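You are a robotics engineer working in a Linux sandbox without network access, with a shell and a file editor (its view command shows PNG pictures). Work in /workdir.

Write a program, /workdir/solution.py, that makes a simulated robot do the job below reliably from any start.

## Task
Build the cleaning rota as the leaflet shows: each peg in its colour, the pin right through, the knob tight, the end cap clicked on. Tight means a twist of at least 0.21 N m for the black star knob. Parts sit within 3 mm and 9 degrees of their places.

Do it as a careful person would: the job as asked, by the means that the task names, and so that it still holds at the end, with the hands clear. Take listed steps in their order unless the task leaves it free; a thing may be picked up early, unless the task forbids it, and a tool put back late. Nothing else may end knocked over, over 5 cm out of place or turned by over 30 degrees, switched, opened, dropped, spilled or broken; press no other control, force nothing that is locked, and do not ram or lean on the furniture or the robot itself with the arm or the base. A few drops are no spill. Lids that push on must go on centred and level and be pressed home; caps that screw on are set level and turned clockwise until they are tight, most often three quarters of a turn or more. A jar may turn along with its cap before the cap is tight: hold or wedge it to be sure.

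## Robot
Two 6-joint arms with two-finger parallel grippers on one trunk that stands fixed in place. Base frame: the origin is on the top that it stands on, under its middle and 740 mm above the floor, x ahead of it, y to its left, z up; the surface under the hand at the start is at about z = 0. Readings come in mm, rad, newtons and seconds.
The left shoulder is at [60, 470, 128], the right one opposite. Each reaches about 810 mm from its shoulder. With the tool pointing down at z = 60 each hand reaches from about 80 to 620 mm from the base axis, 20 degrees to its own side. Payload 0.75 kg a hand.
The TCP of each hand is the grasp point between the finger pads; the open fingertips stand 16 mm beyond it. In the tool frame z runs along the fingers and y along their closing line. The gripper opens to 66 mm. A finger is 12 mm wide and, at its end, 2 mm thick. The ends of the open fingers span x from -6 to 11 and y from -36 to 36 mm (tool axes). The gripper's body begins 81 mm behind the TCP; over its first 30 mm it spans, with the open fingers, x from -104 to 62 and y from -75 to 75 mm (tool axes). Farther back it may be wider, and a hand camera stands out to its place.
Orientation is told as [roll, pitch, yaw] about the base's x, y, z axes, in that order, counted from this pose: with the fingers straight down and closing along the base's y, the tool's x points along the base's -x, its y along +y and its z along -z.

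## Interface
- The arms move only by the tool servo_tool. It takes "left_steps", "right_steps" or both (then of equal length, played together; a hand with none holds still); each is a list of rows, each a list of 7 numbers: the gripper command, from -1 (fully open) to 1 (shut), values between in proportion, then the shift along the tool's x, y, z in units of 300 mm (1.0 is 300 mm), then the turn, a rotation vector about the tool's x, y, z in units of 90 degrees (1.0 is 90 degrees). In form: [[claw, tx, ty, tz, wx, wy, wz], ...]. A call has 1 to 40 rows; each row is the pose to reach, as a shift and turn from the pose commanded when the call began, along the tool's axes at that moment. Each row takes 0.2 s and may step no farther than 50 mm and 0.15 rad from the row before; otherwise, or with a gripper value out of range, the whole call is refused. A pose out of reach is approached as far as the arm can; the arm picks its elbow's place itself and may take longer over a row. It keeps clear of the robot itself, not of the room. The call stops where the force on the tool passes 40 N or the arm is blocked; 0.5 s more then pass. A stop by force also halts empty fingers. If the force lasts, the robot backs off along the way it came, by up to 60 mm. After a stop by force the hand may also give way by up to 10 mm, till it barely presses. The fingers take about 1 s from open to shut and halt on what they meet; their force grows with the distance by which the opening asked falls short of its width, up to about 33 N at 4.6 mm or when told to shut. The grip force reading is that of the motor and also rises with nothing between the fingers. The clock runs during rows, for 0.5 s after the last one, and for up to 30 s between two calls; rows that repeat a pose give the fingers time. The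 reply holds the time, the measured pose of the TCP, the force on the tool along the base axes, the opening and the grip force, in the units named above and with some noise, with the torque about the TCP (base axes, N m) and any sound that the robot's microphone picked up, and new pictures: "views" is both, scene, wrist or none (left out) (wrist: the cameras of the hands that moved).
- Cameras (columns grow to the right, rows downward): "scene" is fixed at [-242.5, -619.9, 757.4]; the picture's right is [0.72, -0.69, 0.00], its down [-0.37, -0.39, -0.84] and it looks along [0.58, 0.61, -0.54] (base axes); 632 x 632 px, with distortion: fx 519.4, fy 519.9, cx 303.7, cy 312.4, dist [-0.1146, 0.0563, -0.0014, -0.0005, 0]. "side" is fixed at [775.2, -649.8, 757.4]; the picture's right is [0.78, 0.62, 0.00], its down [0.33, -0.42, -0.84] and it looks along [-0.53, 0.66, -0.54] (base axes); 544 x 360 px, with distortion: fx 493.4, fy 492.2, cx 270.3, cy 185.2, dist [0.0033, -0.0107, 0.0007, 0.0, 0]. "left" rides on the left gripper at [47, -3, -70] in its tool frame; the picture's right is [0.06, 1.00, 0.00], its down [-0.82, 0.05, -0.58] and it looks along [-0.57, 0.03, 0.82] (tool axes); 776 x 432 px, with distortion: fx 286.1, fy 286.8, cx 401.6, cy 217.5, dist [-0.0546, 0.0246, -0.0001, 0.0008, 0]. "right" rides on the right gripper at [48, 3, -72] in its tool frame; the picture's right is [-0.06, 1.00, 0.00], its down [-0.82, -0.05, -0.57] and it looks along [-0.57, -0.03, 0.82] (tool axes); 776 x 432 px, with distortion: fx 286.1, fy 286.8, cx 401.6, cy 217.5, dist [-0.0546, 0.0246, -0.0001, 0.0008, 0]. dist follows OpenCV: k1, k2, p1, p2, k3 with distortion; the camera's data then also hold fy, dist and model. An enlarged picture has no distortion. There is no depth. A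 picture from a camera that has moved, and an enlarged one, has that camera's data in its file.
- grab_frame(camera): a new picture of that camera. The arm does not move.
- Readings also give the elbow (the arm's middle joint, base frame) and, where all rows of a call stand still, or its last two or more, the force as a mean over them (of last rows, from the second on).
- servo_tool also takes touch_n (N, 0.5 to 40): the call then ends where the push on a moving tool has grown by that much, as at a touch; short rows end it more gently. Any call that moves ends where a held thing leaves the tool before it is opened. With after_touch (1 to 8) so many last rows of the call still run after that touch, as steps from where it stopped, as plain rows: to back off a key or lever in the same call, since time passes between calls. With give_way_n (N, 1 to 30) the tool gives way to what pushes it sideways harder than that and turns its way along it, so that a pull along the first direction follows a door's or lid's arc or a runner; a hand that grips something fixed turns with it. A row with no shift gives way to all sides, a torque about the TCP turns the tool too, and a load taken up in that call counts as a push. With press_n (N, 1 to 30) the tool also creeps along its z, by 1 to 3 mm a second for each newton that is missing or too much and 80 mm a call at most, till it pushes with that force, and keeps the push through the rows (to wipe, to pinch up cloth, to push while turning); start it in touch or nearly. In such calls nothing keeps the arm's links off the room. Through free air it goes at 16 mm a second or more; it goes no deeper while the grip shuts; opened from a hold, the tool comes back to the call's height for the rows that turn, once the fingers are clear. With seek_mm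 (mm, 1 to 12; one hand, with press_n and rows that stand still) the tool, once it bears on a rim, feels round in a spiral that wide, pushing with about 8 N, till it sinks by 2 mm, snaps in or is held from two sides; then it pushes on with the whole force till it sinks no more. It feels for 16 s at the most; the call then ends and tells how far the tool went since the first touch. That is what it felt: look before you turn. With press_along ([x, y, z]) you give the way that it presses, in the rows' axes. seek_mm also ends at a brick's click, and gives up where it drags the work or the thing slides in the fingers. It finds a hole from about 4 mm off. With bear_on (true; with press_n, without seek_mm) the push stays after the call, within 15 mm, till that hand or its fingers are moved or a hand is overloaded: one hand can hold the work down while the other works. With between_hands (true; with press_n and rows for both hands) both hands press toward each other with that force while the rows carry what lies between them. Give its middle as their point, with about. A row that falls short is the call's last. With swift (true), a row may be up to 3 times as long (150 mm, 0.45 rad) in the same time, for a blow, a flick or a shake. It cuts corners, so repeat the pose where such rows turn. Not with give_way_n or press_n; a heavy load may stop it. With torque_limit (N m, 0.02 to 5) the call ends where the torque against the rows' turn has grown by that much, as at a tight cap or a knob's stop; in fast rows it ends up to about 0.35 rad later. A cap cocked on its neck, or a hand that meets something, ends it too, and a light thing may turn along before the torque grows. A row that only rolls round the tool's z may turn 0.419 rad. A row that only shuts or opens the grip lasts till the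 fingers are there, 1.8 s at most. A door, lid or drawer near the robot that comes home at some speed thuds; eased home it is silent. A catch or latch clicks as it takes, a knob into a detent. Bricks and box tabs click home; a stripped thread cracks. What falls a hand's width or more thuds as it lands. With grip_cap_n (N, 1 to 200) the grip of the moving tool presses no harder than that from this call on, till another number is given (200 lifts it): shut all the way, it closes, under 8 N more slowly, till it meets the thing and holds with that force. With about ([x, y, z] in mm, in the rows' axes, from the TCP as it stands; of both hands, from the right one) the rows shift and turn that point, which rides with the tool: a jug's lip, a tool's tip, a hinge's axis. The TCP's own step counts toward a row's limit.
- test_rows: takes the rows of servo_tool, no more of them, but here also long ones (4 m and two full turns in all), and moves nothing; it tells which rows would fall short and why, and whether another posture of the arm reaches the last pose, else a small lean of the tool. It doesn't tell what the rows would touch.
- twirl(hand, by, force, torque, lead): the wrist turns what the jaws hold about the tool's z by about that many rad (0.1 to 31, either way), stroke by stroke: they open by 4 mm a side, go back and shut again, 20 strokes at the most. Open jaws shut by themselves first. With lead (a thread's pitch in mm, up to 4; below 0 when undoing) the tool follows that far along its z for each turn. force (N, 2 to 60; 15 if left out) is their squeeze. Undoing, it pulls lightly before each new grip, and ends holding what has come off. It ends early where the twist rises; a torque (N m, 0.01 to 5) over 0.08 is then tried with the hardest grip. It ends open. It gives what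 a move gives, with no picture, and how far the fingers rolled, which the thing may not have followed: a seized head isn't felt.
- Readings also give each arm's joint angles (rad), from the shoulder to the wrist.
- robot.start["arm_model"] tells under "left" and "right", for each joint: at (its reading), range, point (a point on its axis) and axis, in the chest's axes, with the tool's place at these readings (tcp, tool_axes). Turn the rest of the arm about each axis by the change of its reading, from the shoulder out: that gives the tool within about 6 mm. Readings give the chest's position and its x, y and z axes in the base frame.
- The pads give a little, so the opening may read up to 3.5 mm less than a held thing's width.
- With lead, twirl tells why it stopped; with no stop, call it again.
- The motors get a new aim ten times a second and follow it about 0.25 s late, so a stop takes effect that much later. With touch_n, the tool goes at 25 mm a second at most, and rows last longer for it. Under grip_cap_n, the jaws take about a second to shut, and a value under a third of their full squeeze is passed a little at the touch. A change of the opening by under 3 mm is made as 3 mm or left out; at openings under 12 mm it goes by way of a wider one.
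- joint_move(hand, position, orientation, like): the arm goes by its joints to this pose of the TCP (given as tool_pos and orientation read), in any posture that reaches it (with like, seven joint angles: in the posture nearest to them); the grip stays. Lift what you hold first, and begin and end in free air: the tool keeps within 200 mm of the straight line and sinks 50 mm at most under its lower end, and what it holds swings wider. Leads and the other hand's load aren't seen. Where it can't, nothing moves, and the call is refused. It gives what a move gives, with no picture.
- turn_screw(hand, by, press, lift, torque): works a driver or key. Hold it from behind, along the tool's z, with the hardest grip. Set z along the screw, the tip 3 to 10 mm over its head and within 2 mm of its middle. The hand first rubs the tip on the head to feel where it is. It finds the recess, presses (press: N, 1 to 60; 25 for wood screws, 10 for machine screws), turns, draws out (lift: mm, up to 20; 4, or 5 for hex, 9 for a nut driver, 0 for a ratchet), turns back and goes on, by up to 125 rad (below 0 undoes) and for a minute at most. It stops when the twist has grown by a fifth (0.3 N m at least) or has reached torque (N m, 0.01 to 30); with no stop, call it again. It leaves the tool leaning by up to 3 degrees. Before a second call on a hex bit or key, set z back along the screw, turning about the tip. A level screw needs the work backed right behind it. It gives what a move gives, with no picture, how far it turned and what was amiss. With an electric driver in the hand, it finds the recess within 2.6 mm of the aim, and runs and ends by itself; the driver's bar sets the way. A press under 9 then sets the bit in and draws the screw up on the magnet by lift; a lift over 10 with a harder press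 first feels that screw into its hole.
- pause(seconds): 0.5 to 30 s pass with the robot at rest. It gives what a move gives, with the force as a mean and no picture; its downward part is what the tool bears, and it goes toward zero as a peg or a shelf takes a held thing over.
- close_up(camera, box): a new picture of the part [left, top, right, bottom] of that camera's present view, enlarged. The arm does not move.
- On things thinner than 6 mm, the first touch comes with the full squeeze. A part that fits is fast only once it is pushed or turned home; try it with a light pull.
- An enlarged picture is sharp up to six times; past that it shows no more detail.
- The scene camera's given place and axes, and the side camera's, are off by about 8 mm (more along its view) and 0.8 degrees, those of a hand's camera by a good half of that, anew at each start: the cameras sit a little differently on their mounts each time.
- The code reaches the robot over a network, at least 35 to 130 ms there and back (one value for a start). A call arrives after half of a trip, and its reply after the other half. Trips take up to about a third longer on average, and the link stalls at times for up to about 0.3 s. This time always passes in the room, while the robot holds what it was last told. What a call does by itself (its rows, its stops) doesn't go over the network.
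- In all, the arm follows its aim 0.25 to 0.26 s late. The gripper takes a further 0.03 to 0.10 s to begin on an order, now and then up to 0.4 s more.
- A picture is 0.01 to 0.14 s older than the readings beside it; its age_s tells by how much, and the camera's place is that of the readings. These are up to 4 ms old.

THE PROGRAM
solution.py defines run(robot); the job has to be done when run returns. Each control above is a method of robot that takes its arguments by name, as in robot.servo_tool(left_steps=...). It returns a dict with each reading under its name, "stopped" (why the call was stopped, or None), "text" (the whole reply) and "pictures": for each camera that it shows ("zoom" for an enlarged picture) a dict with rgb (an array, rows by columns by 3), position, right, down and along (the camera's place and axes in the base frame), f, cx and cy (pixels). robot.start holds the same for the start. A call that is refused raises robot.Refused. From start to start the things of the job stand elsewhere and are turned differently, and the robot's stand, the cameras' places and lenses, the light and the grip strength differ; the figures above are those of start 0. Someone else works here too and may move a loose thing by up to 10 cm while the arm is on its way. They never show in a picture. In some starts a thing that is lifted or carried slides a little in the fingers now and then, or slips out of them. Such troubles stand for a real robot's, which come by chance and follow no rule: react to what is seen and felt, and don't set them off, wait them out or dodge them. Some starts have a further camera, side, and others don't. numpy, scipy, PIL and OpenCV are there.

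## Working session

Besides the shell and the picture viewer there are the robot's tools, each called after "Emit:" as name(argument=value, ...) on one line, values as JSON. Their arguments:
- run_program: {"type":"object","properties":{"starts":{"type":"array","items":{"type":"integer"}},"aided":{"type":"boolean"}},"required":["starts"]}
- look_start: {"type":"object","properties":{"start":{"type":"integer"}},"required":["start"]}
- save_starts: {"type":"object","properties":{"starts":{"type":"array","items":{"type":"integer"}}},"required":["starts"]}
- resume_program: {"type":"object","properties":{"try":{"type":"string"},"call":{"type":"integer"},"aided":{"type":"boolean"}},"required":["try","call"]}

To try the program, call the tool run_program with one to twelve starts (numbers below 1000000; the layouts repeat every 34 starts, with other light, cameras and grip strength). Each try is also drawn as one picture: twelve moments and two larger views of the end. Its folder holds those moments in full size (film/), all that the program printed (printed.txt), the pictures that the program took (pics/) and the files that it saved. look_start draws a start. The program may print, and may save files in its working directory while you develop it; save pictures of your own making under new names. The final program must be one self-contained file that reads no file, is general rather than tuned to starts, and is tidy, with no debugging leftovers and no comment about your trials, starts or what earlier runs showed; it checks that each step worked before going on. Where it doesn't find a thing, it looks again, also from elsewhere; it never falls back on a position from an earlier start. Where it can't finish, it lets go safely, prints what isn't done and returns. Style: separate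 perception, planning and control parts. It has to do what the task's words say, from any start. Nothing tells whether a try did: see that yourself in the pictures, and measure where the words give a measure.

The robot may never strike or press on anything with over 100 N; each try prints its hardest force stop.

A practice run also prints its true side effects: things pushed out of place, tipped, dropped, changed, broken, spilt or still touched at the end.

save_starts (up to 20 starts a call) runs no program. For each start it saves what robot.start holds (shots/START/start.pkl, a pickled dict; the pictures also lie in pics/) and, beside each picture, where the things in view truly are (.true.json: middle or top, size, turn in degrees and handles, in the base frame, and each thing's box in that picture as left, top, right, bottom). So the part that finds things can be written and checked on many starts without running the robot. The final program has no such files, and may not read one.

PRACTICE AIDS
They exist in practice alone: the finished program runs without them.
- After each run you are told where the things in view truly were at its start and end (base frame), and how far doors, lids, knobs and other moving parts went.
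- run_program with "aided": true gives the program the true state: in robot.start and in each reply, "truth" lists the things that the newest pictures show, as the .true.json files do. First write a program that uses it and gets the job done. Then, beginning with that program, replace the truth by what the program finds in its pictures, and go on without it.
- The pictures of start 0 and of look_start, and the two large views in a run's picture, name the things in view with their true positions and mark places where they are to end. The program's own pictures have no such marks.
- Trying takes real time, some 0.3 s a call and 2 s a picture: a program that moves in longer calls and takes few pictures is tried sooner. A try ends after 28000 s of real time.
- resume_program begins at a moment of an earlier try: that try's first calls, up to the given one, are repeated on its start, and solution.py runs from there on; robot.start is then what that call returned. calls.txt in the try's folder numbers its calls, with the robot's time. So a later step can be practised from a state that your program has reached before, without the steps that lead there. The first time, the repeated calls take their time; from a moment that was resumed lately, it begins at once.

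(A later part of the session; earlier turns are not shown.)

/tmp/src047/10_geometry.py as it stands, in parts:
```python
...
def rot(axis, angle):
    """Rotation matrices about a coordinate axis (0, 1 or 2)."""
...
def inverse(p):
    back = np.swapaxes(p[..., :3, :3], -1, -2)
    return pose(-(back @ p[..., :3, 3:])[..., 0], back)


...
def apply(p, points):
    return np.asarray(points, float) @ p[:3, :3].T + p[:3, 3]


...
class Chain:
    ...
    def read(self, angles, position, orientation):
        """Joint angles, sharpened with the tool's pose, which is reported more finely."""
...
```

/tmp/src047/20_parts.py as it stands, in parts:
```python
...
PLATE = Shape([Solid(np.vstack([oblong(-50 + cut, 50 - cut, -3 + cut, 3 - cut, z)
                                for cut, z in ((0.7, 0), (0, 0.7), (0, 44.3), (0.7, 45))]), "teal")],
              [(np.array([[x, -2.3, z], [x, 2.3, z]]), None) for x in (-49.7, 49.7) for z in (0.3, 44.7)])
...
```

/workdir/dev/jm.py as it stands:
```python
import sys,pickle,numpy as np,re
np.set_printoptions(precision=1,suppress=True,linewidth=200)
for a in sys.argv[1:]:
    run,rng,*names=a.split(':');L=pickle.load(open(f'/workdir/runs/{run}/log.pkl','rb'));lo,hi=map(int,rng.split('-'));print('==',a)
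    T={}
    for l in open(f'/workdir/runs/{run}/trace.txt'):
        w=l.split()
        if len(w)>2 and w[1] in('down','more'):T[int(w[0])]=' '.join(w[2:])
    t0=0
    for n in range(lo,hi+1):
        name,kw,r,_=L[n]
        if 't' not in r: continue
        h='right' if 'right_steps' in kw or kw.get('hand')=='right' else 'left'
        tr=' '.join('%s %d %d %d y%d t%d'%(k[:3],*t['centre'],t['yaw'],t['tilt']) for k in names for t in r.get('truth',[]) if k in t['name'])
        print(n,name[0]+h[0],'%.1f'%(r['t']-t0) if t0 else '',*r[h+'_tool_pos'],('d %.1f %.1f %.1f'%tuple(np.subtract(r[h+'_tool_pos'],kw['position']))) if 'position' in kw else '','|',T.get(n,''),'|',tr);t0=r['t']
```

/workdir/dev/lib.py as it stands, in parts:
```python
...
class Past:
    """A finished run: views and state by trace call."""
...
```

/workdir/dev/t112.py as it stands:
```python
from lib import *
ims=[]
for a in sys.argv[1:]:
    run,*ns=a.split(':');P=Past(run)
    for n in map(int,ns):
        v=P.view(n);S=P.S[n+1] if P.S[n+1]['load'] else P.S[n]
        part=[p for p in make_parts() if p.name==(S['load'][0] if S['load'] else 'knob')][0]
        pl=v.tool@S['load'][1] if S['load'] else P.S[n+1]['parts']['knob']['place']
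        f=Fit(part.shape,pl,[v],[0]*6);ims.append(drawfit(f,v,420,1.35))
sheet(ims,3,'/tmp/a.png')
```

Emit:
run_program(starts=[137,141,144,153,156,158,165], aided=true)

```text
start 137: the program ran to its end; ended at 1123 s after 775 calls; force stops 0; side effects: none; picture: runs/047_start137/film.png
truly, at the start (base frame, mm): rota board middle [304.0, 385.0, 55.0], turned -102.0 degrees; flat spacer middle [35.0, 247.0, 4.0], turned 137.0 degrees; rota disc middle [209.0, 649.0, 14.0], turned 149.0 degrees; red room peg middle [183.0, 61.0, 20.0], turned 174.0 degrees; orange room peg middle [369.0, 118.0, 26.0], turned -90.0 degrees; yellow room peg middle [321.0, 164.0, 26.0], turned -90.0 degrees; green room peg middle [270.0, -1.0, 20.0], turned -121.0 degrees; blue room peg middle [449.0, 75.0, 20.0], turned -31.0 degrees; purple room peg middle [321.0, 118.0, 26.0], turned -90.0 degrees; black room peg middle [369.0, 164.0, 26.0], turned -90.0 degrees; white room peg middle [419.0, -35.0, 20.0], turned 152.0 degrees; red pointer middle [400.0, 607.0, 4.0], turned -85.0 degrees; lock pin middle [594.0, -26.0, 7.0], turned -138.0 degrees; tall collar middle [546.0, 57.0, 10.0], turned 122.0 degrees; title plate middle [483.0, 159.0, 31.0], turned -83.0 degrees; black star knob middle [199.0, -8.0, 8.0], turned -156.0 degrees
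truly, at the end (base frame, mm): rota board middle [304.0, 385.0, 55.0], turned -102.0 degrees; flat spacer middle [294.0, 387.0, 22.0], turned -151.0 degrees; rota disc middle [293.0, 387.0, 40.0], turned -103.0 degrees; red room peg middle [341.0, 354.0, 41.0], turned -141.0 degrees; orange room peg middle [303.0, 331.0, 41.0], turned -89.0 degrees; yellow room peg middle [260.0, 340.0, 41.0], turned -119.0 degrees; green room peg middle [237.0, 377.0, 41.0], turned 133.0 degrees; blue room peg middle [246.0, 421.0, 41.0], turned 37.0 degrees; purple room peg middle [284.0, 444.0, 41.0], turned -33.0 degrees; black room peg middle [327.0, 435.0, 41.0], turned -84.0 degrees; white room peg middle [351.0, 397.0, 41.0], turned 155.0 degrees; red pointer middle [270.0, 392.0, 58.0], turned -103.0 degrees; lock pin middle [261.0, 395.0, 48.0], turned -104.0 degrees; tall collar middle [295.0, 387.0, 72.0], turned -64.0 degrees; title plate middle [414.0, 361.0, 41.0], turned -102.0 degrees; black star knob middle [294.0, 387.0, 89.0], turned -85.0 degrees
The rota is built.

start 141: the program ran to its end; ended at 1436 s after 919 calls; force stops 0; side effects: none; picture: runs/047_start141/film.png
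truly, at the start (base frame, mm): rota board middle [335.0, 250.0, 55.0], turned -90.0 degrees; flat spacer middle [140.0, 269.0, 4.0], turned 118.0 degrees; rota disc middle [303.0, 579.0, 14.0], turned -154.0 degrees; red room peg middle [321.0, -28.0, 26.0], turned -90.0 degrees; orange room peg middle [369.0, 18.0, 26.0], turned -90.0 degrees; yellow room peg middle [315.0, 105.0, 20.0], turned 149.0 degrees; green room peg middle [214.0, -65.0, 20.0], turned -71.0 degrees; blue room peg middle [369.0, -28.0, 26.0], turned -90.0 degrees; purple room peg middle [215.0, 7.0, 10.0], turned 111.0 degrees; black room peg middle [417.0, 98.0, 20.0], turned 40.0 degrees; white room peg middle [263.0, -41.0, 20.0], turned 104.0 degrees; red pointer middle [476.0, 466.0, 4.0], turned -162.0 degrees; lock pin middle [332.0, -184.0, 7.0], turned -91.0 degrees; tall collar middle [484.0, -167.0, 10.0], turned -173.0 degrees; title plate middle [470.0, 55.0, 31.0], turned -87.0 degrees; black star knob middle [152.0, 93.0, 8.0], turned -119.0 degrees
truly, at the end (base frame, mm): rota board middle [332.0, 251.0, 55.0], turned -90.0 degrees; flat spacer middle [323.0, 251.0, 22.0], turned 153.0 degrees; rota disc middle [322.0, 252.0, 40.0], turned -90.0 degrees; red room peg middle [375.0, 231.0, 41.0], turned -138.0 degrees; orange room peg middle [345.0, 199.0, 41.0], turned -113.0 degrees; yellow room peg middle [301.0, 199.0, 41.0], turned 173.0 degrees; green room peg middle [269.0, 229.0, 41.0], turned -176.0 degrees; blue room peg middle [269.0, 275.0, 41.0], turned -61.0 degrees; purple room peg middle [300.0, 305.0, 41.0], turned -65.0 degrees; black room peg middle [344.0, 306.0, 41.0], turned 28.0 degrees; white room peg middle [375.0, 275.0, 41.0], turned 75.0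 degrees; red pointer middle [298.0, 251.0, 58.0], turned -90.0 degrees; lock pin middle [289.0, 251.0, 48.0], turned 175.0 degrees; tall collar middle [323.0, 251.0, 72.0], turned -44.0 degrees; title plate middle [446.0, 251.0, 41.0], turned -90.0 degrees; black star knob middle [322.0, 251.0, 89.0], turned -105.0 degrees
purple peg: it is not where it was
The rota is built.

start 144: the program ran to its end; ended at 1195 s after 811 calls; force stops 0; side effects: none; picture: runs/047_start144/film.png
truly, at the start (base frame, mm): rota board middle [339.0, 382.0, 55.0], turned -87.0 degrees; flat spacer middle [193.0, 86.0, 4.0], turned 45.0 degrees; rota disc middle [219.0, 670.0, 14.0], turned 113.0 degrees; red room peg middle [192.0, 32.0, 20.0], turned 78.0 degrees; orange room peg middle [372.0, 127.0, 26.0], turned -88.0 degrees; yellow room peg middle [325.0, 223.0, 10.0], turned 1.0 degrees; green room peg middle [327.0, 33.0, 26.0], turned -88.0 degrees; blue room peg middle [373.0, 81.0, 26.0], turned -88.0 degrees; purple room peg middle [324.0, 125.0, 26.0], turned -88.0 degrees; black room peg middle [370.0, 173.0, 26.0], turned -88.0 degrees; white room peg middle [378.0, -60.0, 20.0], turned 169.0 degrees; red pointer middle [453.0, 557.0, 4.0], turned 52.0 degrees; lock pin middle [587.0, -55.0, 7.0], turned 77.0 degrees; tall collar middle [178.0, 352.0, 10.0], turned 17.0 degrees; title plate middle [446.0, 166.0, 31.0], turned -105.0 degrees; black star knob middle [111.0, 133.0, 8.0], turned 12.0 degrees
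truly, at the end (base frame, mm): rota board middle [340.0, 382.0, 55.0], turned -87.0 degrees; flat spacer middle [330.0, 382.0, 22.0], turned 74.0 degrees; rota disc middle [329.0, 381.0, 40.0], turned -88.0 degrees; red room peg middle [383.0, 362.0, 41.0], turned 120.0 degrees; orange room peg middle [354.0, 329.0, 41.0], turned -77.0 degrees; yellow room peg middle [310.0, 327.0, 41.0], turned -16.0 degrees; green room peg middle [277.0, 357.0, 41.0], turned -151.0 degrees; blue room peg middle [275.0, 401.0, 41.0], turned -97.0 degrees; purple room peg middle [305.0, 434.0, 41.0], turned -84.0 degrees; black room peg middle [349.0, 435.0, 41.0], turned -32.0 degrees; white room peg middle [381.0, 406.0, 41.0], turned -50.0 degrees; red pointer middle [305.0, 380.0, 58.0], turned -88.0 degrees; lock pin middle [296.0, 380.0, 48.0], turned 166.0 degrees; tall collar middle [330.0, 381.0, 72.0], turned 108.0 degrees; title plate middle [452.0, 390.0, 41.0], turned -87.0 degrees; black star knob middle [330.0, 382.0, 89.0], turned 73.0 degrees
The rota is built.

start 153: the program ran to its end; ended at 2523 s after 1581 calls; force stops 0; side effects: none; picture: runs/047_start153/film.png
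truly, at the start (base frame, mm): rota board middle [231.0, 222.0, 55.0], turned -13.0 degrees; flat spacer middle [466.0, 302.0, 4.0], turned 94.0 degrees; rota disc middle [253.0, 493.0, 14.0], turned 31.0 degrees; red room peg middle [165.0, 37.0, 20.0], turned -20.0 degrees; orange room peg middle [369.0, -32.0, 26.0], turned -90.0 degrees; yellow room peg middle [218.0, 21.0, 10.0], turned 127.0 degrees; green room peg middle [257.0, -153.0, 20.0], turned 149.0 degrees; blue room peg middle [369.0, -78.0, 26.0], turned -90.0 degrees; purple room peg middle [219.0, -9.0, 20.0], turned 154.0 degrees; black room peg middle [369.0, 14.0, 26.0], turned -90.0 degrees; white room peg middle [442.0, -196.0, 20.0], turned -127.0 degrees; red pointer middle [436.0, 546.0, 4.0], turned -79.0 degrees; lock pin middle [558.0, -60.0, 7.0], turned -134.0 degrees; tall collar middle [355.0, -191.0, 10.0], turned -38.0 degrees; title plate middle [458.0, 71.0, 31.0], turned -80.0 degrees; black star knob middle [169.0, -62.0, 8.0], turned -75.0 degrees
truly, at the end (base frame, mm): rota board middle [229.0, 225.0, 55.0], turned -13.0 degrees; flat spacer middle [227.0, 215.0, 22.0], turned 41.0 degrees; rota disc middle [226.0, 215.0, 40.0], turned -13.0 degrees; red room peg middle [260.0, 262.0, 41.0], turned -5.0 degrees; orange room peg middle [283.0, 225.0, 41.0], turned -132.0 degrees; yellow room peg middle [273.0, 182.0, 41.0], turned 78.0 degrees; green room peg middle [236.0, 158.0, 41.0], turned 122.0 degrees; blue room peg middle [193.0, 168.0, 41.0], turned -31.0 degrees; purple room peg middle [170.0, 206.0, 41.0], turned -160.0 degrees; black room peg middle [179.0, 249.0, 41.0], turned -52.0 degrees; white room peg middle [217.0, 272.0, 41.0], turned -171.0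 degrees; red pointer middle [222.0, 191.0, 58.0], turned -13.0 degrees; lock pin middle [219.0, 183.0, 48.0], turned -137.0 degrees; tall collar middle [228.0, 216.0, 72.0], turned 14.0 degrees; title plate middle [254.0, 335.0, 41.0], turned -13.0 degrees; black star knob middle [227.0, 215.0, 89.0], turned -33.0 degrees
collar: it is not where it was
plate: it is not in its place, or has jolted others out of theirs
plate: it does not go in
plate: not everything has stayed in its place
plate: not everything has stayed in its place
The rota is built.

start 156: the program ran to its end; ended at 1121 s after 794 calls; force stops 0; side effects: none; picture: runs/047_start156/film.png
truly, at the start (base frame, mm): rota board middle [321.0, 376.0, 55.0], turned -89.0 degrees; flat spacer middle [320.0, -76.0, 4.0], turned -67.0 degrees; rota disc middle [210.0, 653.0, 14.0], turned 31.0 degrees; red room peg middle [280.0, 128.0, 10.0], turned 76.0 degrees; orange room peg middle [369.0, 118.0, 26.0], turned -90.0 degrees; yellow room peg middle [336.0, 217.0, 20.0], turned -66.0 degrees; green room peg middle [269.0, -25.0, 20.0], turned -103.0 degrees; blue room peg middle [369.0, 72.0, 26.0], turned -90.0 degrees; purple room peg middle [321.0, 118.0, 26.0], turned -90.0 degrees; black room peg middle [369.0, 164.0, 26.0], turned -90.0 degrees; white room peg middle [248.0, 45.0, 20.0], turned 15.0 degrees; red pointer middle [378.0, 612.0, 4.0], turned 27.0 degrees; lock pin middle [526.0, 10.0, 7.0], turned 29.0 degrees; tall collar middle [531.0, 134.0, 10.0], turned 147.0 degrees; title plate middle [430.0, 129.0, 31.0], turned -94.0 degrees; black star knob middle [178.0, 92.0, 8.0], turned 28.0 degrees
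truly, at the end (base frame, mm): rota board middle [321.0, 376.0, 55.0], turned -89.0 degrees; flat spacer middle [311.0, 376.0, 22.0], turned -165.0 degrees; rota disc middle [312.0, 376.0, 40.0], turned -88.0 degrees; red room peg middle [365.0, 355.0, 41.0], turned -20.0 degrees; orange room peg middle [336.0, 322.0, 41.0], turned -72.0 degrees; yellow room peg middle [291.0, 322.0, 41.0], turned -84.0 degrees; green room peg middle [259.0, 352.0, 41.0], turned -15.0 degrees; blue room peg middle [258.0, 396.0, 41.0], turned -85.0 degrees; purple room peg middle [288.0, 428.0, 41.0], turned -66.0 degrees; black room peg middle [333.0, 429.0, 41.0], turned -3.0 degrees; white room peg middle [364.0, 399.0, 41.0], turned 65.0 degrees; red pointer middle [287.0, 375.0, 58.0], turned -89.0 degrees; lock pin middle [278.0, 375.0, 48.0], turned -75.0 degrees; tall collar middle [312.0, 375.0, 72.0], turned -40.0 degrees; title plate middle [434.0, 378.0, 41.0], turned -89.0 degrees; black star knob middle [311.0, 376.0, 89.0], turned 41.0 degrees
The rota is built.

start 158: the program ran to its end; ended at 1434 s after 916 calls; force stops 0; side effects: none; picture: runs/047_start158/film.png
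truly, at the start (base frame, mm): rota board middle [314.0, 160.0, 55.0], turned -78.0 degrees; flat spacer middle [183.0, -13.0, 4.0], turned -86.0 degrees; rota disc middle [336.0, 445.0, 14.0], turned 165.0 degrees; red room peg middle [325.0, -144.0, 26.0], turned -96.0 degrees; orange room peg middle [377.0, -103.0, 26.0], turned -96.0 degrees; yellow room peg middle [261.0, -24.0, 20.0], turned -12.0 degrees; green room peg middle [165.0, -175.0, 20.0], turned -119.0 degrees; blue room peg middle [372.0, -149.0, 26.0], turned -96.0 degrees; purple room peg middle [267.0, -81.0, 20.0], turned 29.0 degrees; black room peg middle [382.0, -58.0, 26.0], turned -96.0 degrees; white room peg middle [482.0, -244.0, 20.0], turned 2.0 degrees; red pointer middle [552.0, 503.0, 4.0], turned -13.0 degrees; lock pin middle [586.0, -89.0, 7.0], turned 165.0 degrees; tall collar middle [434.0, -36.0, 10.0], turned -55.0 degrees; title plate middle [503.0, 10.0, 31.0], turned -89.0 degrees; black star knob middle [87.0, -141.0, 8.0], turned -159.0 degrees
truly, at the end (base frame, mm): rota board middle [313.0, 161.0, 55.0], turned -78.0 degrees; flat spacer middle [303.0, 159.0, 22.0], turned -31.0 degrees; rota disc middle [303.0, 159.0, 40.0], turned -77.0 degrees; red room peg middle [361.0, 149.0, 41.0], turned -52.0 degrees; orange room peg middle [337.0, 112.0, 41.0], turned -66.0 degrees; yellow room peg middle [293.0, 102.0, 41.0], turned -7.0 degrees; green room peg middle [256.0, 125.0, 41.0], turned -129.0 degrees; blue room peg middle [246.0, 168.0, 41.0], turned -35.0 degrees; purple room peg middle [269.0, 206.0, 41.0], turned -15.0 degrees; black room peg middle [312.0, 216.0, 41.0], turned 141.0 degrees; white room peg middle [350.0, 193.0, 41.0], turned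 68.0 degrees; red pointer middle [279.0, 154.0, 58.0], turned -79.0 degrees; lock pin middle [270.0, 152.0, 48.0], turned -179.0 degrees; tall collar middle [304.0, 159.0, 72.0], turned -150.0 degrees; title plate middle [424.0, 184.0, 41.0], turned -78.0 degrees; black star knob middle [303.0, 159.0, 89.0], turned 112.0 degrees
The rota is built.

start 165: the program ran to its end; ended at 2312 s after 1509 calls; force stops 0; side effects: none; picture: runs/047_start165/film.png
truly, at the start (base frame, mm): rota board middle [335.0, 244.0, 55.0], turned 99.0 degrees; flat spacer middle [164.0, 7.0, 4.0], turned -179.0 degrees; rota disc middle [300.0, 501.0, 14.0], turned 130.0 degrees; red room peg middle [242.0, -77.0, 20.0], turned -163.0 degrees; orange room peg middle [369.0, -32.0, 26.0], turned -90.0 degrees; yellow room peg middle [216.0, 47.0, 20.0], turned 89.0 degrees; green room peg middle [298.0, -185.0, 20.0], turned -80.0 degrees; blue room peg middle [369.0, -78.0, 26.0], turned -90.0 degrees; purple room peg middle [269.0, -29.0, 10.0], turned 85.0 degrees; black room peg middle [319.0, 72.0, 20.0], turned -75.0 degrees; white room peg middle [352.0, -203.0, 20.0], turned 71.0 degrees; red pointer middle [485.0, 463.0, 4.0], turned -100.0 degrees; lock pin middle [506.0, -84.0, 7.0], turned 72.0 degrees; tall collar middle [259.0, -208.0, 10.0], turned 172.0 degrees; title plate middle [475.0, 33.0, 31.0], turned -87.0 degrees; black star knob middle [241.0, -135.0, 8.0], turned -94.0 degrees
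truly, at the end (base frame, mm): rota board middle [333.0, 246.0, 55.0], turned 99.0 degrees; flat spacer middle [343.0, 247.0, 22.0], turned -115.0 degrees; rota disc middle [343.0, 247.0, 40.0], turned 99.0 degrees; red room peg middle [287.0, 260.0, 41.0], turned -33.0 degrees; orange room peg middle [313.0, 295.0, 41.0], turned 30.0 degrees; yellow room peg middle [357.0, 302.0, 41.0], turned 85.0 degrees; green room peg middle [392.0, 276.0, 41.0], turned -110.0 degrees; blue room peg middle [400.0, 233.0, 41.0], turned 63.0 degrees; purple room peg middle [373.0, 197.0, 41.0], turned 50.0 degrees; black room peg middle [330.0, 191.0, 41.0], turned -87.0 degrees; white room peg middle [294.0, 216.0, 41.0], turned -17.0 degrees; red pointer middle [367.0, 250.0, 58.0], turned 96.0 degrees; lock pin middle [376.0, 252.0, 48.0], turned -111.0 degrees; tall collar middle [343.0, 248.0, 72.0], turned 30.0 degrees; title plate middle [222.0, 227.0, 41.0], turned 100.0 degrees; black star knob middle [343.0, 247.0, 89.0], turned 44.0 degrees
pin: stopped in row 4 (right hand): the held thing left the tool; the commanded pose is now the measured one
orange peg: it does not go in
plate: it does not go in
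The rota is built.
```

```bash
cd /workdir/dev; python3 ev.py 047_start153 047_start165 047_start141 047_start158 047_start137 047_start144 047_start156 | cut -c1-500
```

```text
== 047_start153
50 spacer L0 di po | 156 pin R-87> | 177 pin L53 wh wh gr gr re bl bl | 459 yellow R-87> | 480 yellow L53> ye or pu co
652 SETBACK collar it is not where it was 
714 collar R0> co | 765 knob L0
   860 [l z101 w27] board(1) -1 3 0 0 0 T T T
885 cap L0 snap | 928 plate L0 B965 B979 B993
1020 SETBACK plate it is not in its place, or has jolted others out of theirs 
1079 plate L-0 B1101 B1114 B1127 B1141 B1164 B1178 B1192 B1206 B1221 B1238 B1252 B1266
1268 SETBACK plate it does not go in 
   1269 [l z134 w5] plate(1) -66 -353 42 -82 4
   1270 [l z68 w5] plate(1) -81 -76 -67 -24 0
   1272 [l z59 w5] plate(1) -3 4 -9 0 -2
   1274 [l z48 w5] plate(1) -1 2 -11 0 -1
1337 plate L0
1388 SETBACK plate not everything has stayed in its place 
1449 plate L0
1484 SETBACK plate not everything has stayed in its place 
1543 plate L28
1581 END cpu 226 mem 534
== 047_start165
50 spacer L0 di po | 155 pin R-87>
164 STOP stopped in row 4 (right hand): the held thing left the tool; the comma
164 SETBACK pin stopped in row 4 (right hand): the held thing left the tool; th
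226 pin R-87> | 247 pin L37 | 279 white R-137> | 300 white L53> wh gr gr re bl bl ye or B653 B666 B679 B692
   705 [l z74 w20] disc(1) 1 0 1 -2 4 B705 B718 B743 B780
794 SETBACK orange peg it does not go in 
   795 [l z158 w20] orange(1) 2 2 74 0 -1
   796 [l z94 w20] orange(1) -116 -287 -66 -104 1
   797 [l z62 w20] orange(1) -66 -46 -32 -23 0
   799 [l z49 w20] orange(1) -4 1 -13 -1 0
   800 [l z41 w20] orange(1) 0 0 -8 0 0
864 orange L0
   899 [l z62 w20] disc(1) 0 -1 -1 2 -4
903 purple L53> pu | 982 collar L37 | 1014 knob L28 T T T | 1137 cap L0 snap | 1180 plate L28 B1207 B1222 B1236 B1251 B1265 B1291 B1305 B1319 B1333 B1347 B1361 B1375
1377 SETBACK plate it does not go in 
   1378 [l z69 w5] plate(1) -97 -172 -24 -10 2
   1380 [l z59 w5] plate(1) 0 -2 -11 0 0
   1382 [l z48 w5] plate(1) -1 0 -9 0 0
1445 plate L0 B1479
1509 END cpu 209 mem 583
== 047_start141
50 spacer L0 di po | 155 pin R-87> | 177 pin L53 B204 wh gr re bl bl ye or | 509 purple L53>
512 SETBACK purple peg it is not where it was 
573 purple L-87> | 593 purple R53> pu co co | 716 knob L0
   811 [l z102 w27] board(1) -3 1 0 0 0 T T T
837 cap L0 snap | 882 plate L15
919 END cpu 126 mem 599
== 047_start158
50 spacer L0 di po | 169 pin R120> | 192 pin L53 wh wh gr gr re re bl bl bl ye or or pu | 679 collar L28 | 714 knob L15 T T T | 834 cap L0 snap | 878 plate L28
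916 END cpu 121 mem 352
== 047_start137
50 spacer L0 di po | 155 pin L45 wh gr re | 303 blue L137> | 322 blue L53> bl bl ye or pu | 544 collar L28 | 575 knob L0 T T T | 697 cap L0 snap | 737 plate L0
775 END cpu 102 mem 536
== 047_start144
50 spacer L0 di po | 164 pin R120> | 190 pin L53 wh gr re bl bl | 417 yellow L87> | 436 yellow L53> ye or pu co | 610 knob L0 T T T | 731 cap L0 snap | 773 plate L0
811 END cpu 97 mem 497
== 047_start156
50 spacer L15 di po | 158 pin L120> | 178 pin L53 wh gr | 286 red L53> re bl bl
   405 [l z91 w20] disc(1) 1 0 0 2 0
434 yellow L0 or pu co | 592 knob L0 T T T | 712 cap L0 snap | 756 plate L0
794 END cpu 91 mem 375
```

```bash
cd /workdir/dev; awk '$1>=928 && $1<=1020' ../runs/047_start153/trace.txt | grep -v "v1\.[1-9]\|v[2-9]\.\|down 2[147]" | cut -c1-150; python3 jm.py 047_start153:958-966:plate:board | cut -c1-160
```

```text
928   track cap  #382 s0.71 v0.73 [0.2 0 -0.6 0.2 0.6 0.1]
928   hole blue peg #383 s0.54 v1.00
928 PLATE left 0.0 0.3  t1439 cpu148
930   track plate  #384 s0.88 v0.82 [-0.7 -0.3 -0.1 0 0 0]
935   shut 4.8 [0 -0.5 -0.4] [-0.5 0 -0.1]
937   held #385 s0.67 v0.72 [0.2 0 -0.9 0 0.6 0] or #386 s0.72 v0.72 [-0.5 0 1.2 0 -1.2 0]
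939   held #387 s0.60 v0.72 [0.4 0 0.5 0 -0.9 0] SLID #388 s0.73 v0.72 [-3.4 0 2.0 0 0 0]
942   held #389 s0.74 v0.70 [0.3 0 0.4 0 -0.6 0] or #390 s0.74 v0.70 [0.4 0 0.7 0 -0.9 0]
942   track board  #391 s0.64 v0.09 [0.5 0 0.1 0 0 0]
947   held #392 s0.72 v0.70 [0.2 0 0.3 0 -0.3 0] or #393 s0.74 v0.70 [-1.1 0 -1.8 0 2.3 0]
947   track board  #394 s0.66 v0.09 [-0.2 -0.1 0 0 0 -0.1]
948   down 18.5 0.46 0.17 0.30 3.9
949   down 16.8 0.63 -0.05 0.37 4.9
950   down 15.9 0.62 0.36 0.75 5.3
951   down 15.3 0.70 0.28 0.23 4.9
954   held #395 s0.72 v0.71 [0.1 0 0.2 0 -0.3 0] or #396 s0.73 v0.72 [0.4 0 0.8 0 -1.0 0]
954   track board  #397 s0.65 v0.09 [0.4 -0.1 0 0 0 0.1]
959   held #398 s0.73 v0.72 [0.3 0 0.4 0 -0.5 0] or #399 s0.70 v0.72 [0.7 0 1.0 0 -1.5 0]
959   track board  #400 s0.67 v0.09 [-0.5 0.1 0 0 0 -0.1]
960   down 18.5 0.57 -0.65 0.46 4.7
961   down 16.8 0.20 -0.11 -0.12 4.9
962   down 14 0.47 -0.20 0.30 4.2
963   down 12 0.58 -0.20 -0.38 5.0
964   down 9.5 -2.25 1.00 -1.98 6.0
965   down 5.2 -3.30 1.35 -3.18 6.6
965 BALK
968   held #401 s0.59 v0.72 [0.2 0 0.2 0 1.6 0] or #402 s0.58 v0.71 [1.6 0 1.2 0 -0.2 0]
968   track board  #403 s0.64 v0.10 [0.2 0.1 0 0 0 0]
973   held #404 s0.57 v0.70 [0.3 0 0.4 0 -0.5 0] or #405 s0.57 v0.71 [1.4 0 1.2 0 -2.0 0]
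973   track board  #406 s0.67 v0.09 [0 -0.1 0 0 0 0]
974   down 18.5 0.09 0.06 0.10 4.8
975   down 16.8 0.20 -0.08 -0.05 5.3
976   down 14 0.15 -0.33 0.02 4.9
977   down 12 0.25 -0.20 0.29 5.0
978   down 9.5 -0.84 0.34 -0.37 7.5
979   down 5.2 -1.73 1.11 -2.21 6.0
979 BALK
982   held #407 s0.57 v0.70 [0 0 0.2 0 1.2 0] or #408 s0.61 v0.70 [0.2 0 -3.7 0 4.7 0]
982   track board  #409 s0.64 v0.09 [0.0 0 0 0 0 0]
987   held #410 s0.56 v0.70 [0.2 0 -0.2 0 0.1 0] or #411 s0.59 v0.70 [1.2 0 -0.6 0 -0.2 0]
987   track board  #412 s0.66 v0.09 [-0.1 -0.3 0 0 0 -0.1]
988   down 18.5 0.07 -0.47 -0.57 4.2
989   down 16.8 -0.07 -0.13 -0.16 4.3
990   down 14 -0.15 0.11 -0.66 4.8
991   down 12 0.09 0.05 -0.29 4.4
992   down 9.5 -0.62 -0.12 0.06 3.1
993   down 5.2 -1.75 0.83 -2.59 13.4
993 BALK
996   held #413 s0.53 v0.70 [0.1 0 -0.4 0 0.5 0] or #414 s0.62 v0.69 [-0.5 0 -3.1 0 5.8 0]
996   track board  #415 s0.63 v0.09 [0.0 0.2 0 0 0 0]
1001   held #416 s0.61 v0.70 [0.3 0 0.6 0 1.5 0] or #417 s0.60 v0.69 [-2.8 0 0.9 0 3.3 0]
1001   track board  #418 s0.65 v0.09 [-0.2 -0.1 0 0 0 0.1]
1002   down 18.5 -0.25 0.35 0.62 0.6
1003   down 16.8 0.59 -0.47 0.37 0.9
1004   down 15.9 -0.20 0.45 -0.03 3.0
1005   down 14 0.15 0.32 0.14 4.5
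1006   down 12 0.33 0.40 0.02 5.3
1007   down 9.5 -0.98 0.43 -0.11 2.5
1008   down 5.2 0.25 0.26 -1.33 4.2
1009   down 1.0 -0.16 0.95 -1.68 5.4
1012   track plate  #419 s0.67 v0.82 [-0.2 0 -1.6 -0.4 0.7 -0.9]
1012   hole red peg #420 s0.58 v0.67
1020   track spacer  #422 s0.00 v0.00 [0.0 0 0 0 0 0]
1020   track collar  #434 s0.00 v0.00 [0.0 0 0 0 0 0]
1020   track plate FAR #437 s0.82 v0.72 [-6.0 2.0 6.0 2.2 5.2 0.7]
1020 SETBACK plate it is not in its place, or has jolted others out of theirs 
== 047_start153:958-966:plate:board
958 sl  237.8 342.5 81.4  |  | pla 252 335 64 y-13 t5 boa 230 225 55 y-13 t0
960 jl 1.1 237.1 343.1 78.8 d -1.0 0.9 -0.3 | 18.5 0.57 -0.65 0.46 4.7 | pla 251 336 62 y-13 t5 boa 230 225 55 y-13 t0
961 jl 0.7 237.4 342.7 77.6 d -0.8 0.6 0.1 | 16.8 0.20 -0.11 -0.12 4.9 | pla 251 335 60 y-13 t5 boa 230 225 55 y-13 t0
962 jl 0.8 237.3 342.7 74.5 d -1.0 0.5 -0.3 | 14 0.47 -0.20 0.30 4.2 | pla 251 335 57 y-13 t5 boa 230 225 55 y-13 t0
963 jl 0.8 237.1 342.8 73.3 d -1.3 0.6 0.5 | 12 0.58 -0.20 -0.38 5.0 | pla 251 335 56 y-13 t5 boa 230 225 55 y-13 t0
964 jl 0.8 236.1 342.7 72.3 d 1.3 0.7 0.5 | 9.5 -2.25 1.00 -1.98 6.0 | pla 250 335 55 y-13 t5 boa 230 225 55 y-13 t0
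965 jl 0.8 238.5 341.8 70.2 d -0.2 1.0 0.5 | 5.2 -3.30 1.35 -3.18 6.6 | pla 251 335 52 y-13 t1 boa 230 225 55 y-13 t0
966 sl 3.4 236.0 343.1 89.6  |  | pla 249 337 71 y-13 t1 boa 230 225 55 y-13 t0
```

```bash
cd /workdir/dev; python3 t112.py 047_start153:937:939:959:1001:1095 047_start165:1202; awk '$1>=1180 && $1<=1240' ../runs/047_start165/trace.txt | grep -v "v1\.[1-9]\|v[2-9]\.\|down 2[147]" | cut -c1-150; awk '$1>=1079 && $1<=1115' ../runs/047_start153/trace.txt | grep -v "v1\.[1-9]\|v[2-9]\.\|down 2[147]" | cut -c1-150
```

```text
1180   track cap  #520 s0.81 v0.74 [-0.3 0.5 0.7 -0.1 -0.1 0.2]
1180 PLATE left 28.0 0.6  t1849 cpu182
1183   track plate  #521 s0.84 v0.57 [-0.5 -0.1 0.1 0 0 -0.1]
1188   shut 4.8 [-0.3 -0.9 0.1] [0.5 0 0]
1190   held #522 s0.64 v0.66 [0.3 0 0.4 0 -0.9 0] or #523 s0.71 v0.66 [0.7 0 2.6 0 -6.8 0]
1193   held #524 s0.59 v0.66 [0.1 0 0.5 0 -0.2 0] SLID #525 s0.71 v0.65 [-0.8 0 2.5 0 0.7 0]
1196   held #526 s0.68 v0.65 [-0.1 0 0 0 0 0] or #527 s0.68 v0.65 [-0.1 0 0 0 0 0]
1196   track board  #528 s0.81 v0.18 [-1.0 0.5 0.5 0 0 -0.1]
1201   held #529 s0.70 v0.65 [0 0 0 0 0 0] or #530 s0.70 v0.65 [0 0 0 0 0 0]
1201   track board  #531 s0.82 v0.15 [0.0 -0.2 -0.2 0 0 0]
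1202   down 18.5 0.66 0.40 -0.03 5.1
1203   down 16.8 0.18 0.59 -0.18 5.2
1204   down 14 0.31 0.14 0.14 4.4
1205   down 12 0.01 0.50 -0.05 4.1
1206   down 9.5 -0.25 0.68 0.18 6.0
1207   down 5.2 0.13 0.08 -2.38 9.4
1207 BALK
1210   held #532 s0.72 v0.65 [0.0 0 0.3 0 -0.5 0] or #533 s0.71 v0.65 [0.1 0 0.8 0 -1.3 0]
1210   track board  #534 s0.82 v0.18 [0.1 -0.1 0.1 0 0 -0.1]
1215   held #535 s0.71 v0.65 [0.0 0 0.2 0 -0.3 0] or #536 s0.70 v0.65 [0.0 0 0.4 0 -0.7 0]
1215   track board  #537 s0.83 v0.16 [0.1 0.1 0.1 0 0 0.1]
1216   down 18.5 0.15 0.12 0.08 4.5
1217   down 16.8 -0.08 0.31 0.31 4.0
1218   down 14 0.34 -0.09 -0.07 4.8
1219   down 12 0.30 0.08 -0.59 4.9
1220   down 9.5 0.24 -0.05 0.35 3.2
1221   down 5.2 -0.18 -0.98 -1.94 5.8
1222   down 1.0 -0.99 -1.86 -5.09 15.4
1222 BALK
1225   held #538 s0.66 v0.65 [0 0 0.4 0 -0.4 0] or #539 s0.70 v0.66 [0.7 0 -0.6 0 -4.6 0]
1225   track board  #540 s0.82 v0.19 [0 0.1 -0.1 0 0 0]
1230   held #541 s0.67 v0.66 [0.1 0 0.1 0 -1.1 0] or #542 s0.70 v0.66 [0.8 0 -0.8 0 -4.5 0]
1230   track board  #543 s0.82 v0.16 [0.0 0 0 0 0 -0.1]
1231   down 18.5 0.36 -0.66 0.71 -1.7
1232   down 16.8 -0.15 -0.05 -0.71 3.6
1233   down 14 -0.60 0.79 -0.61 5.0
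1234   down 12 -0.19 0.47 -0.64 4.9
1235   down 9.5 0.07 0.45 0.29 2.5
1236   down 5.2 0.01 -0.25 -2.62 7.5
1236 BALK
1239   held #544 s0.68 v0.66 [0.3 0 -0.8 0 -1.5 0] or #545 s0.69 v0.66 [0.4 0 -0.7 0 -1.7 0]
1239   track board  #546 s0.83 v0.20 [0.1 0 -0.1 0 0 0.1]
1079   track spacer  #439 s0.00 v0.00 [0.0 0 0 0 0 0]
1079   track collar  #451 s0.00 v0.00 [0.0 0 0 0 0 0]
1079 found pla 0.75
1079 PLATE left -0.0 0.3  t1686 cpu167
1082   track plate  #454 s0.61 v0.88 [-0.2 -0.1 0 0 0 -0.1]
1087   shut 4.8 [-0.8 -0.3 -0.1] [0.4 -0.5 -0.5]
1089   held #455 s0.52 v0.72 [-0.3 0 -0.1 0 -0.2 0] or #456 s0.59 v0.72 [-2.8 0 1.6 0 -0.4 0]
1091   held #457 s0.58 v0.72 [-0.1 0 0.2 0 -0.2 0] or #458 s0.63 v0.71 [-2.0 0 -2.9 0 4.1 0]
1091   track board  #459 s0.68 v0.10 [-0.2 0.1 0.2 0 0 -0.1]
1096   held #460 s0.60 v0.72 [0.1 0 -0.2 0 0.1 0] or #461 s0.61 v0.72 [0.1 0 -0.3 0 0.2 0]
1096   track board  #462 s0.65 v0.10 [0.2 0 0 0 0 0.1]
1097   down 18.5 0.33 0.50 0.20 5.2
1098   down 16.8 0.35 0.32 -0.41 5.3
1099   down 14 0.34 0.57 -0.08 9.2
1100   down 12 -0.13 1.01 -1.68 13.0
1101   down 9.5 -4.48 1.92 -3.82 12.7
1101 BALK
1104   held #463 s0.57 v0.71 [0 0 0.1 0 1.8 0] or #464 s0.65 v0.70 [-3.5 0 -1.5 0 5.4 0]
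1104   track board  #465 s0.64 v0.09 [0.2 -0.1 0 0 0 0]
1109   held #466 s0.57 v0.71 [-0.1 0 0.1 0 -0.1 0] or #467 s0.63 v0.72 [-0.8 0 2.3 0 -1.8 0]
1109   track board  #468 s0.65 v0.09 [0 0.1 0 0 0 0.1]
1110   down 18.5 -0.37 0.13 -0.25 5.0
1111   down 16.8 -0.27 0.17 -0.45 4.3
1112   down 14 0.11 -0.84 -0.39 4.9
1113   down 12 -0.56 -0.03 -1.52 12.1
1114   down 9.5 -4.94 0.92 -3.60 13.7
1114 BALKTraceback (most recent call last):
  File "/workdir/dev/t112.py", line 6, in <module>
    v=P.view(n);S=P.S[n+1] if P.S[n+1]['load'] else P.S[n]
  File "/workdir/dev/lib.py", line 42, in view
    f,h,p,r,z=s.pics[n];H=s.H[h]
              ~~~~~~^^^
KeyError: 1202
```

```bash
cd /workdir/dev; sed -i 's/drawfit(f,v,420,1.35)/drawfit(f,v,520,1.1)/' t112.py; python3 t112.py 047_start153:937:939:958:1000:1095 047_start165:1200
```

```text
(no output)
```

View /tmp/a.png

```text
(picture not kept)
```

```bash
cd /workdir/dev; cat > t147.py <<'E'
from lib import *
for a in sys.argv[1:]:
    run,_,rng=a.partition(':');P=Past(run);lo,hi=map(int,(rng or '0-9999').split('-'));print('==',a);first=None
    for t in P.T:
        n=int(t[0])
        if t[1]=='PLATE': first=None;print(' '.join(t[:4]))
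        S=P.S.get(n)
        if not S or not S['load'] or S['load'][0]!='plate' : continue
        if first is None: first=next(P.S[k]['load'][1] for k in range(n-3,n+1) if k in P.S and P.S[k]['load'])
        if not lo<=n<=hi: continue
        if t[1]=='held' and 'SLID' in t: print(' SLID',end='')
        if t[1]=='BALK': print(' B',end='')
        if t[1]!='down' or t[2] not in os.environ.get('H','16.8').split(): continue
        r=P.L[n][2];T={x['name']:x for x in r.get('truth',[])};h=('left','right')[S['arm']];H=P.H[h]
        if 'title plate' not in T: continue
        tool=H.tool(H.chain.read(r[h+'_joint angles'],r[h+'_tool_pos'],r[h+'_orientation']));B=T['rota board'];p=T['title plate'];e=np.sign(S['load'][1][0,0])
        true=(rot(2,-np.radians(B['yaw']))@(np.array(p['centre'])-B['centre'])+[0,-113,14])*[e,1,1];o=[]
        for ld in (S['load'][1],first):
            rel=inverse(S['parts']['board']['place'])@tool@ld;bel=(apply(rel,PLATE.middle)-[0,123,40.5])*[e,1,1]
            o.append('%5.1f %4.1f %4.1f t%4.1f'%(*bel,np.degrees(-e*rel[2,0])))
        print('\n',n,t[2].rjust(4),'bel',o[0],'| first',o[1],'| true %5.1f %4.1f %4.1f t%d'%(*true,p['tilt']),end='')
    print()
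E
python3 t147.py 047_start153 047_start165 047_start137 047_start141 047_start144 047_start156 047_start158 046_start104 046_start113 046_start133 046_start72 046_start75 046_start86 046_start95 | grep .
```

```text
== 047_start153
928 PLATE left 0.0
 SLID
 949 16.8 bel   0.7 -0.2 16.3 t 6.0 | first   3.6 -0.2 17.8 t 5.5 | true   4.3 -1.1 18.0 t6
 961 16.8 bel   0.3 -0.0 16.8 t 6.2 | first   3.1 -0.0 18.7 t 4.8 | true   4.3 -1.1 19.0 t5 B
 975 16.8 bel   0.4  0.6 16.7 t 6.3 | first   2.6  0.6 19.6 t 5.8 | true   3.5  0.1 20.0 t4 B
 989 16.8 bel  -0.2 -0.5 16.9 t 5.6 | first   1.5 -0.4 19.8 t 6.8 | true   2.1 -1.6 20.0 t3 B
 1003 16.8 bel   0.4  1.8 16.3 t 5.1 | first   1.5  1.8 20.5 t 8.2 | true   2.8  1.3 20.0 t21079 PLATE left -0.0
 1098 16.8 bel   0.1 -0.4 17.1 t 5.5 | first   0.5 -0.4 17.0 t 5.2 | true   0.2 -1.2 17.0 t5 B
 1111 16.8 bel  -0.2  0.4 17.1 t 6.1 | first   0.1  0.4 17.7 t 7.5 | true   0.4 -0.2 17.0 t6 B
 1124 16.8 bel   0.6 -0.4 16.6 t 6.1 | first   1.3 -0.4 18.7 t 8.9 | true   1.1 -1.4 18.0 t5 B
 1137 16.8 bel  -0.1  1.8 16.7 t 5.9 | first   1.2  1.8 19.5 t 8.2 | true   0.8  1.8 19.0 t4 B SLID
 1159 16.8 bel   0.9  0.2 17.0 t 6.2 | first   3.4  0.2 22.0 t 9.5 | true   3.5  0.1 21.0 t3 B
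 1174 16.8 bel  -1.3 -0.1 16.5 t 5.1 | first   1.2 -0.1 19.6 t 7.9 | true   0.4 -0.2 19.0 t3 B
 1188 16.8 bel  -0.5 -1.5 16.9 t 4.9 | first   1.5 -1.5 21.4 t10.3 | true   1.1 -1.4 20.0 t2 B
 1202 16.8 bel   0.0  2.1 17.3 t 6.7 | first   2.7  2.1 20.5 t11.7 | true   2.8  1.3 19.0 t2 B
 1216 16.8 bel   1.5  1.7 16.4 t 6.8 | first   3.9  1.7 19.2 t11.2 | true   3.8  1.1 18.0 t2 B SLID
 1234 16.8 bel  -0.9  1.3 17.0 t 6.1 | first   0.7  1.3 21.9 t15.0 | true   1.6  0.6 20.0 t4 B
 1248 16.8 bel   1.1 -1.5 17.3 t 6.0 | first   3.1 -1.4 21.7 t15.2 | true   3.1 -1.8 19.0 t2 B
 1262 16.8 bel  -1.3 -1.7 16.8 t 5.9 | first   1.1 -1.7 21.3 t15.6 | true   2.1 -1.6 19.0 t2 B1337 PLATE left 0.0
 1356 16.8 bel  -0.3 -0.0 16.8 t 6.7 | first  -0.3 -0.0 17.3 t 5.0 | true  -0.8 -0.9 18.0 t5 SLID
 1371 16.8 bel  -0.7 -0.2 16.4 t 6.3 | first   0.6 -0.2 19.1 t 2.0 | true   0.4 -0.2 20.0 t21449 PLATE left 0.0
 SLID
 1468 16.8 bel   0.2  0.2 16.3 t 5.9 | first   2.7  0.2 20.3 t 1.1 | true   1.4 -0.4 21.0 t11543 PLATE left 28.0
 1563 16.8 bel   0.1  0.2 16.6 t 6.3 | first   0.1  0.2 16.7 t 6.2 | true  -0.6  0.0 17.0 t7
== 047_start165
1180 PLATE left 28.0
 SLID
 1203 16.8 bel  -0.6  0.4 16.9 t 5.7 | first  -1.1  0.4 19.6 t 5.6 | true  -1.4 -0.4 19.0 t2 B
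 1217 16.8 bel  -0.3 -0.5 16.4 t 5.9 | first  -0.9 -0.5 19.3 t 5.1 | true  -1.4 -0.4 19.0 t1 B
 1232 16.8 bel  -0.1  0.5 17.4 t 5.5 | first  -0.5  0.5 19.5 t 2.3 | true  -1.2  0.6 20.0 t3 B
 1246 16.8 bel  -0.6 -1.0 17.0 t 6.0 | first  -0.7 -1.0 17.9 t 0.9 | true  -1.6 -1.4 18.0 t1 B
 1261 16.8 bel   1.0 -0.2 17.3 t 6.2 | first   1.1 -0.2 17.8 t 0.3 | true  -0.4 -0.6 18.0 t2 B
 1275 16.8 bel   0.6  0.2 16.4 t 5.4 | first   0.6  0.2 16.9 t-1.1 | true  -1.4 -0.4 18.0 t0
 1287 16.8 bel  -1.4  0.2 16.7 t 5.7 | first  -1.4  0.2 17.2 t-0.7 | true  -2.4 -0.2 18.0 t1 B
 1301 16.8 bel   0.1  1.5 16.6 t 5.9 | first   0.4  1.5 16.4 t-1.2 | true  -1.1  1.6 17.0 t1 B
 1315 16.8 bel   0.5 -2.6 16.6 t 5.5 | first   0.8 -2.6 16.3 t-2.4 | true  -0.9 -3.5 18.0 t1 B
 1329 16.8 bel   1.0 -1.4 17.1 t 5.9 | first   1.5 -1.4 16.4 t-2.8 | true  -0.6 -1.5 18.0 t1 B
 1343 16.8 bel  -0.8 -1.2 16.5 t 6.2 | first  -0.2 -1.2 15.4 t-3.4 | true  -2.5 -1.2 17.0 t1 B
 1357 16.8 bel   1.1  1.4 16.7 t 5.7 | first   1.9  1.4 15.2 t-4.7 | true  -0.1  1.4 17.0 t1 B
 1371 16.8 bel  -0.4  1.2 16.6 t 6.0 | first   0.6  1.2 14.6 t-5.3 | true  -2.2  0.7 17.0 t1 B1445 PLATE left 0.0
 1464 16.8 bel  -0.3 -0.4 17.8 t 6.2 | first   0.5 -0.4 18.7 t 5.1 | true   0.6 -0.7 19.0 t5
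 1476 16.8 bel   0.2  0.4 16.4 t 5.9 | first   1.3  0.4 17.7 t 4.4 | true   0.7  0.3 18.0 t4 B
 1489 16.8 bel   0.3 -1.2 16.0 t 5.8 | first   1.2 -1.1 17.1 t 4.5 | true   0.4 -1.7 17.0 t5
== 047_start137
737 PLATE left 0.0
 756 16.8 bel  -0.4 -0.3 15.9 t 5.9 | first  -0.9 -0.3 15.1 t 6.4 | true  -1.6 -0.2 15.0 t6
== 047_start141
882 PLATE left 15.0
 901 16.8 bel  -0.2  0.2 16.8 t 6.1 | first   0.2  0.2 18.9 t 4.7 | true   1.0  0.0 18.0 t5
== 047_start144
773 PLATE left 0.0
 791 16.8 bel  -1.0  0.1 17.6 t 5.1 | first  -1.2  0.1 17.5 t 5.2 | true   0.1  0.2 17.0 t6
== 047_start156
756 PLATE left 0.0
 774 16.8 bel  -0.5 -0.6 17.0 t 5.7 | first  -0.4 -0.6 17.1 t 5.6 | true   0.0 -1.0 17.0 t6
== 047_start158
878 PLATE left 28.0
 898 16.8 bel   0.6  0.2 17.5 t 6.2 | first   0.3  0.2 17.9 t 4.5 | true  -0.4  0.6 18.0 t5
== 046_start104
887 PLATE right 0.0
907 PLATE left 15.0
 927 16.8 bel  -1.0 -0.1 14.9 t 6.7 | first  -0.6 -0.1 16.4 t 4.9 | true  -0.4 -0.2 16.0 t5
 939 16.8 bel  -0.3 -0.8 15.0 t 6.1 | first   0.1 -0.8 17.0 t 3.4 | true  -0.4 -0.2 17.0 t3
 951 16.8 bel   0.2  0.1 16.7 t 6.1 | first   0.6  0.1 18.9 t 3.1 | true   0.7  0.6 18.0 t3
== 046_start113
1007 PLATE left 0.0
 1025 16.8 bel   0.3 -0.4 16.2 t 6.0 | first   1.5 -0.3 17.6 t 4.9 | true   1.9  0.0 17.0 t5
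== 046_start133
1878 PLATE right 0.0
 SLID1899 PLATE left 0.0
 1919 16.8 bel  -0.6  0.0 17.3 t 5.5 | first  -0.3  0.0 18.0 t 5.0 | true  -0.0  0.0 17.0 t5
== 046_start72
1690 PLATE left 37.0
 1709 16.8 bel  -0.8 -0.6 16.2 t 5.8 | first  -0.6 -0.6 15.6 t 4.4 | true  -1.1  0.1 17.0 t4
== 046_start75
953 PLATE left 37.0
 973 16.8 bel  -0.8 -0.1 16.7 t 5.3 | first  -0.1 -0.1 16.0 t 5.4 | true  -0.5  0.8 17.0 t5
== 046_start86
920 PLATE right -15.0
940 PLATE left 0.0
 959 16.8 bel   0.7  0.3 16.1 t 6.1 | first   1.2  0.3 17.9 t 5.9 | true   1.7  0.4 17.0 t6
== 046_start95
1453 PLATE left 37.0
 1472 16.8 bel  -1.9 -0.3 15.2 t 6.0 | first  -1.1 -0.3 14.8 t 9.2 | true  -2.2 -0.4 15.0 t9
```

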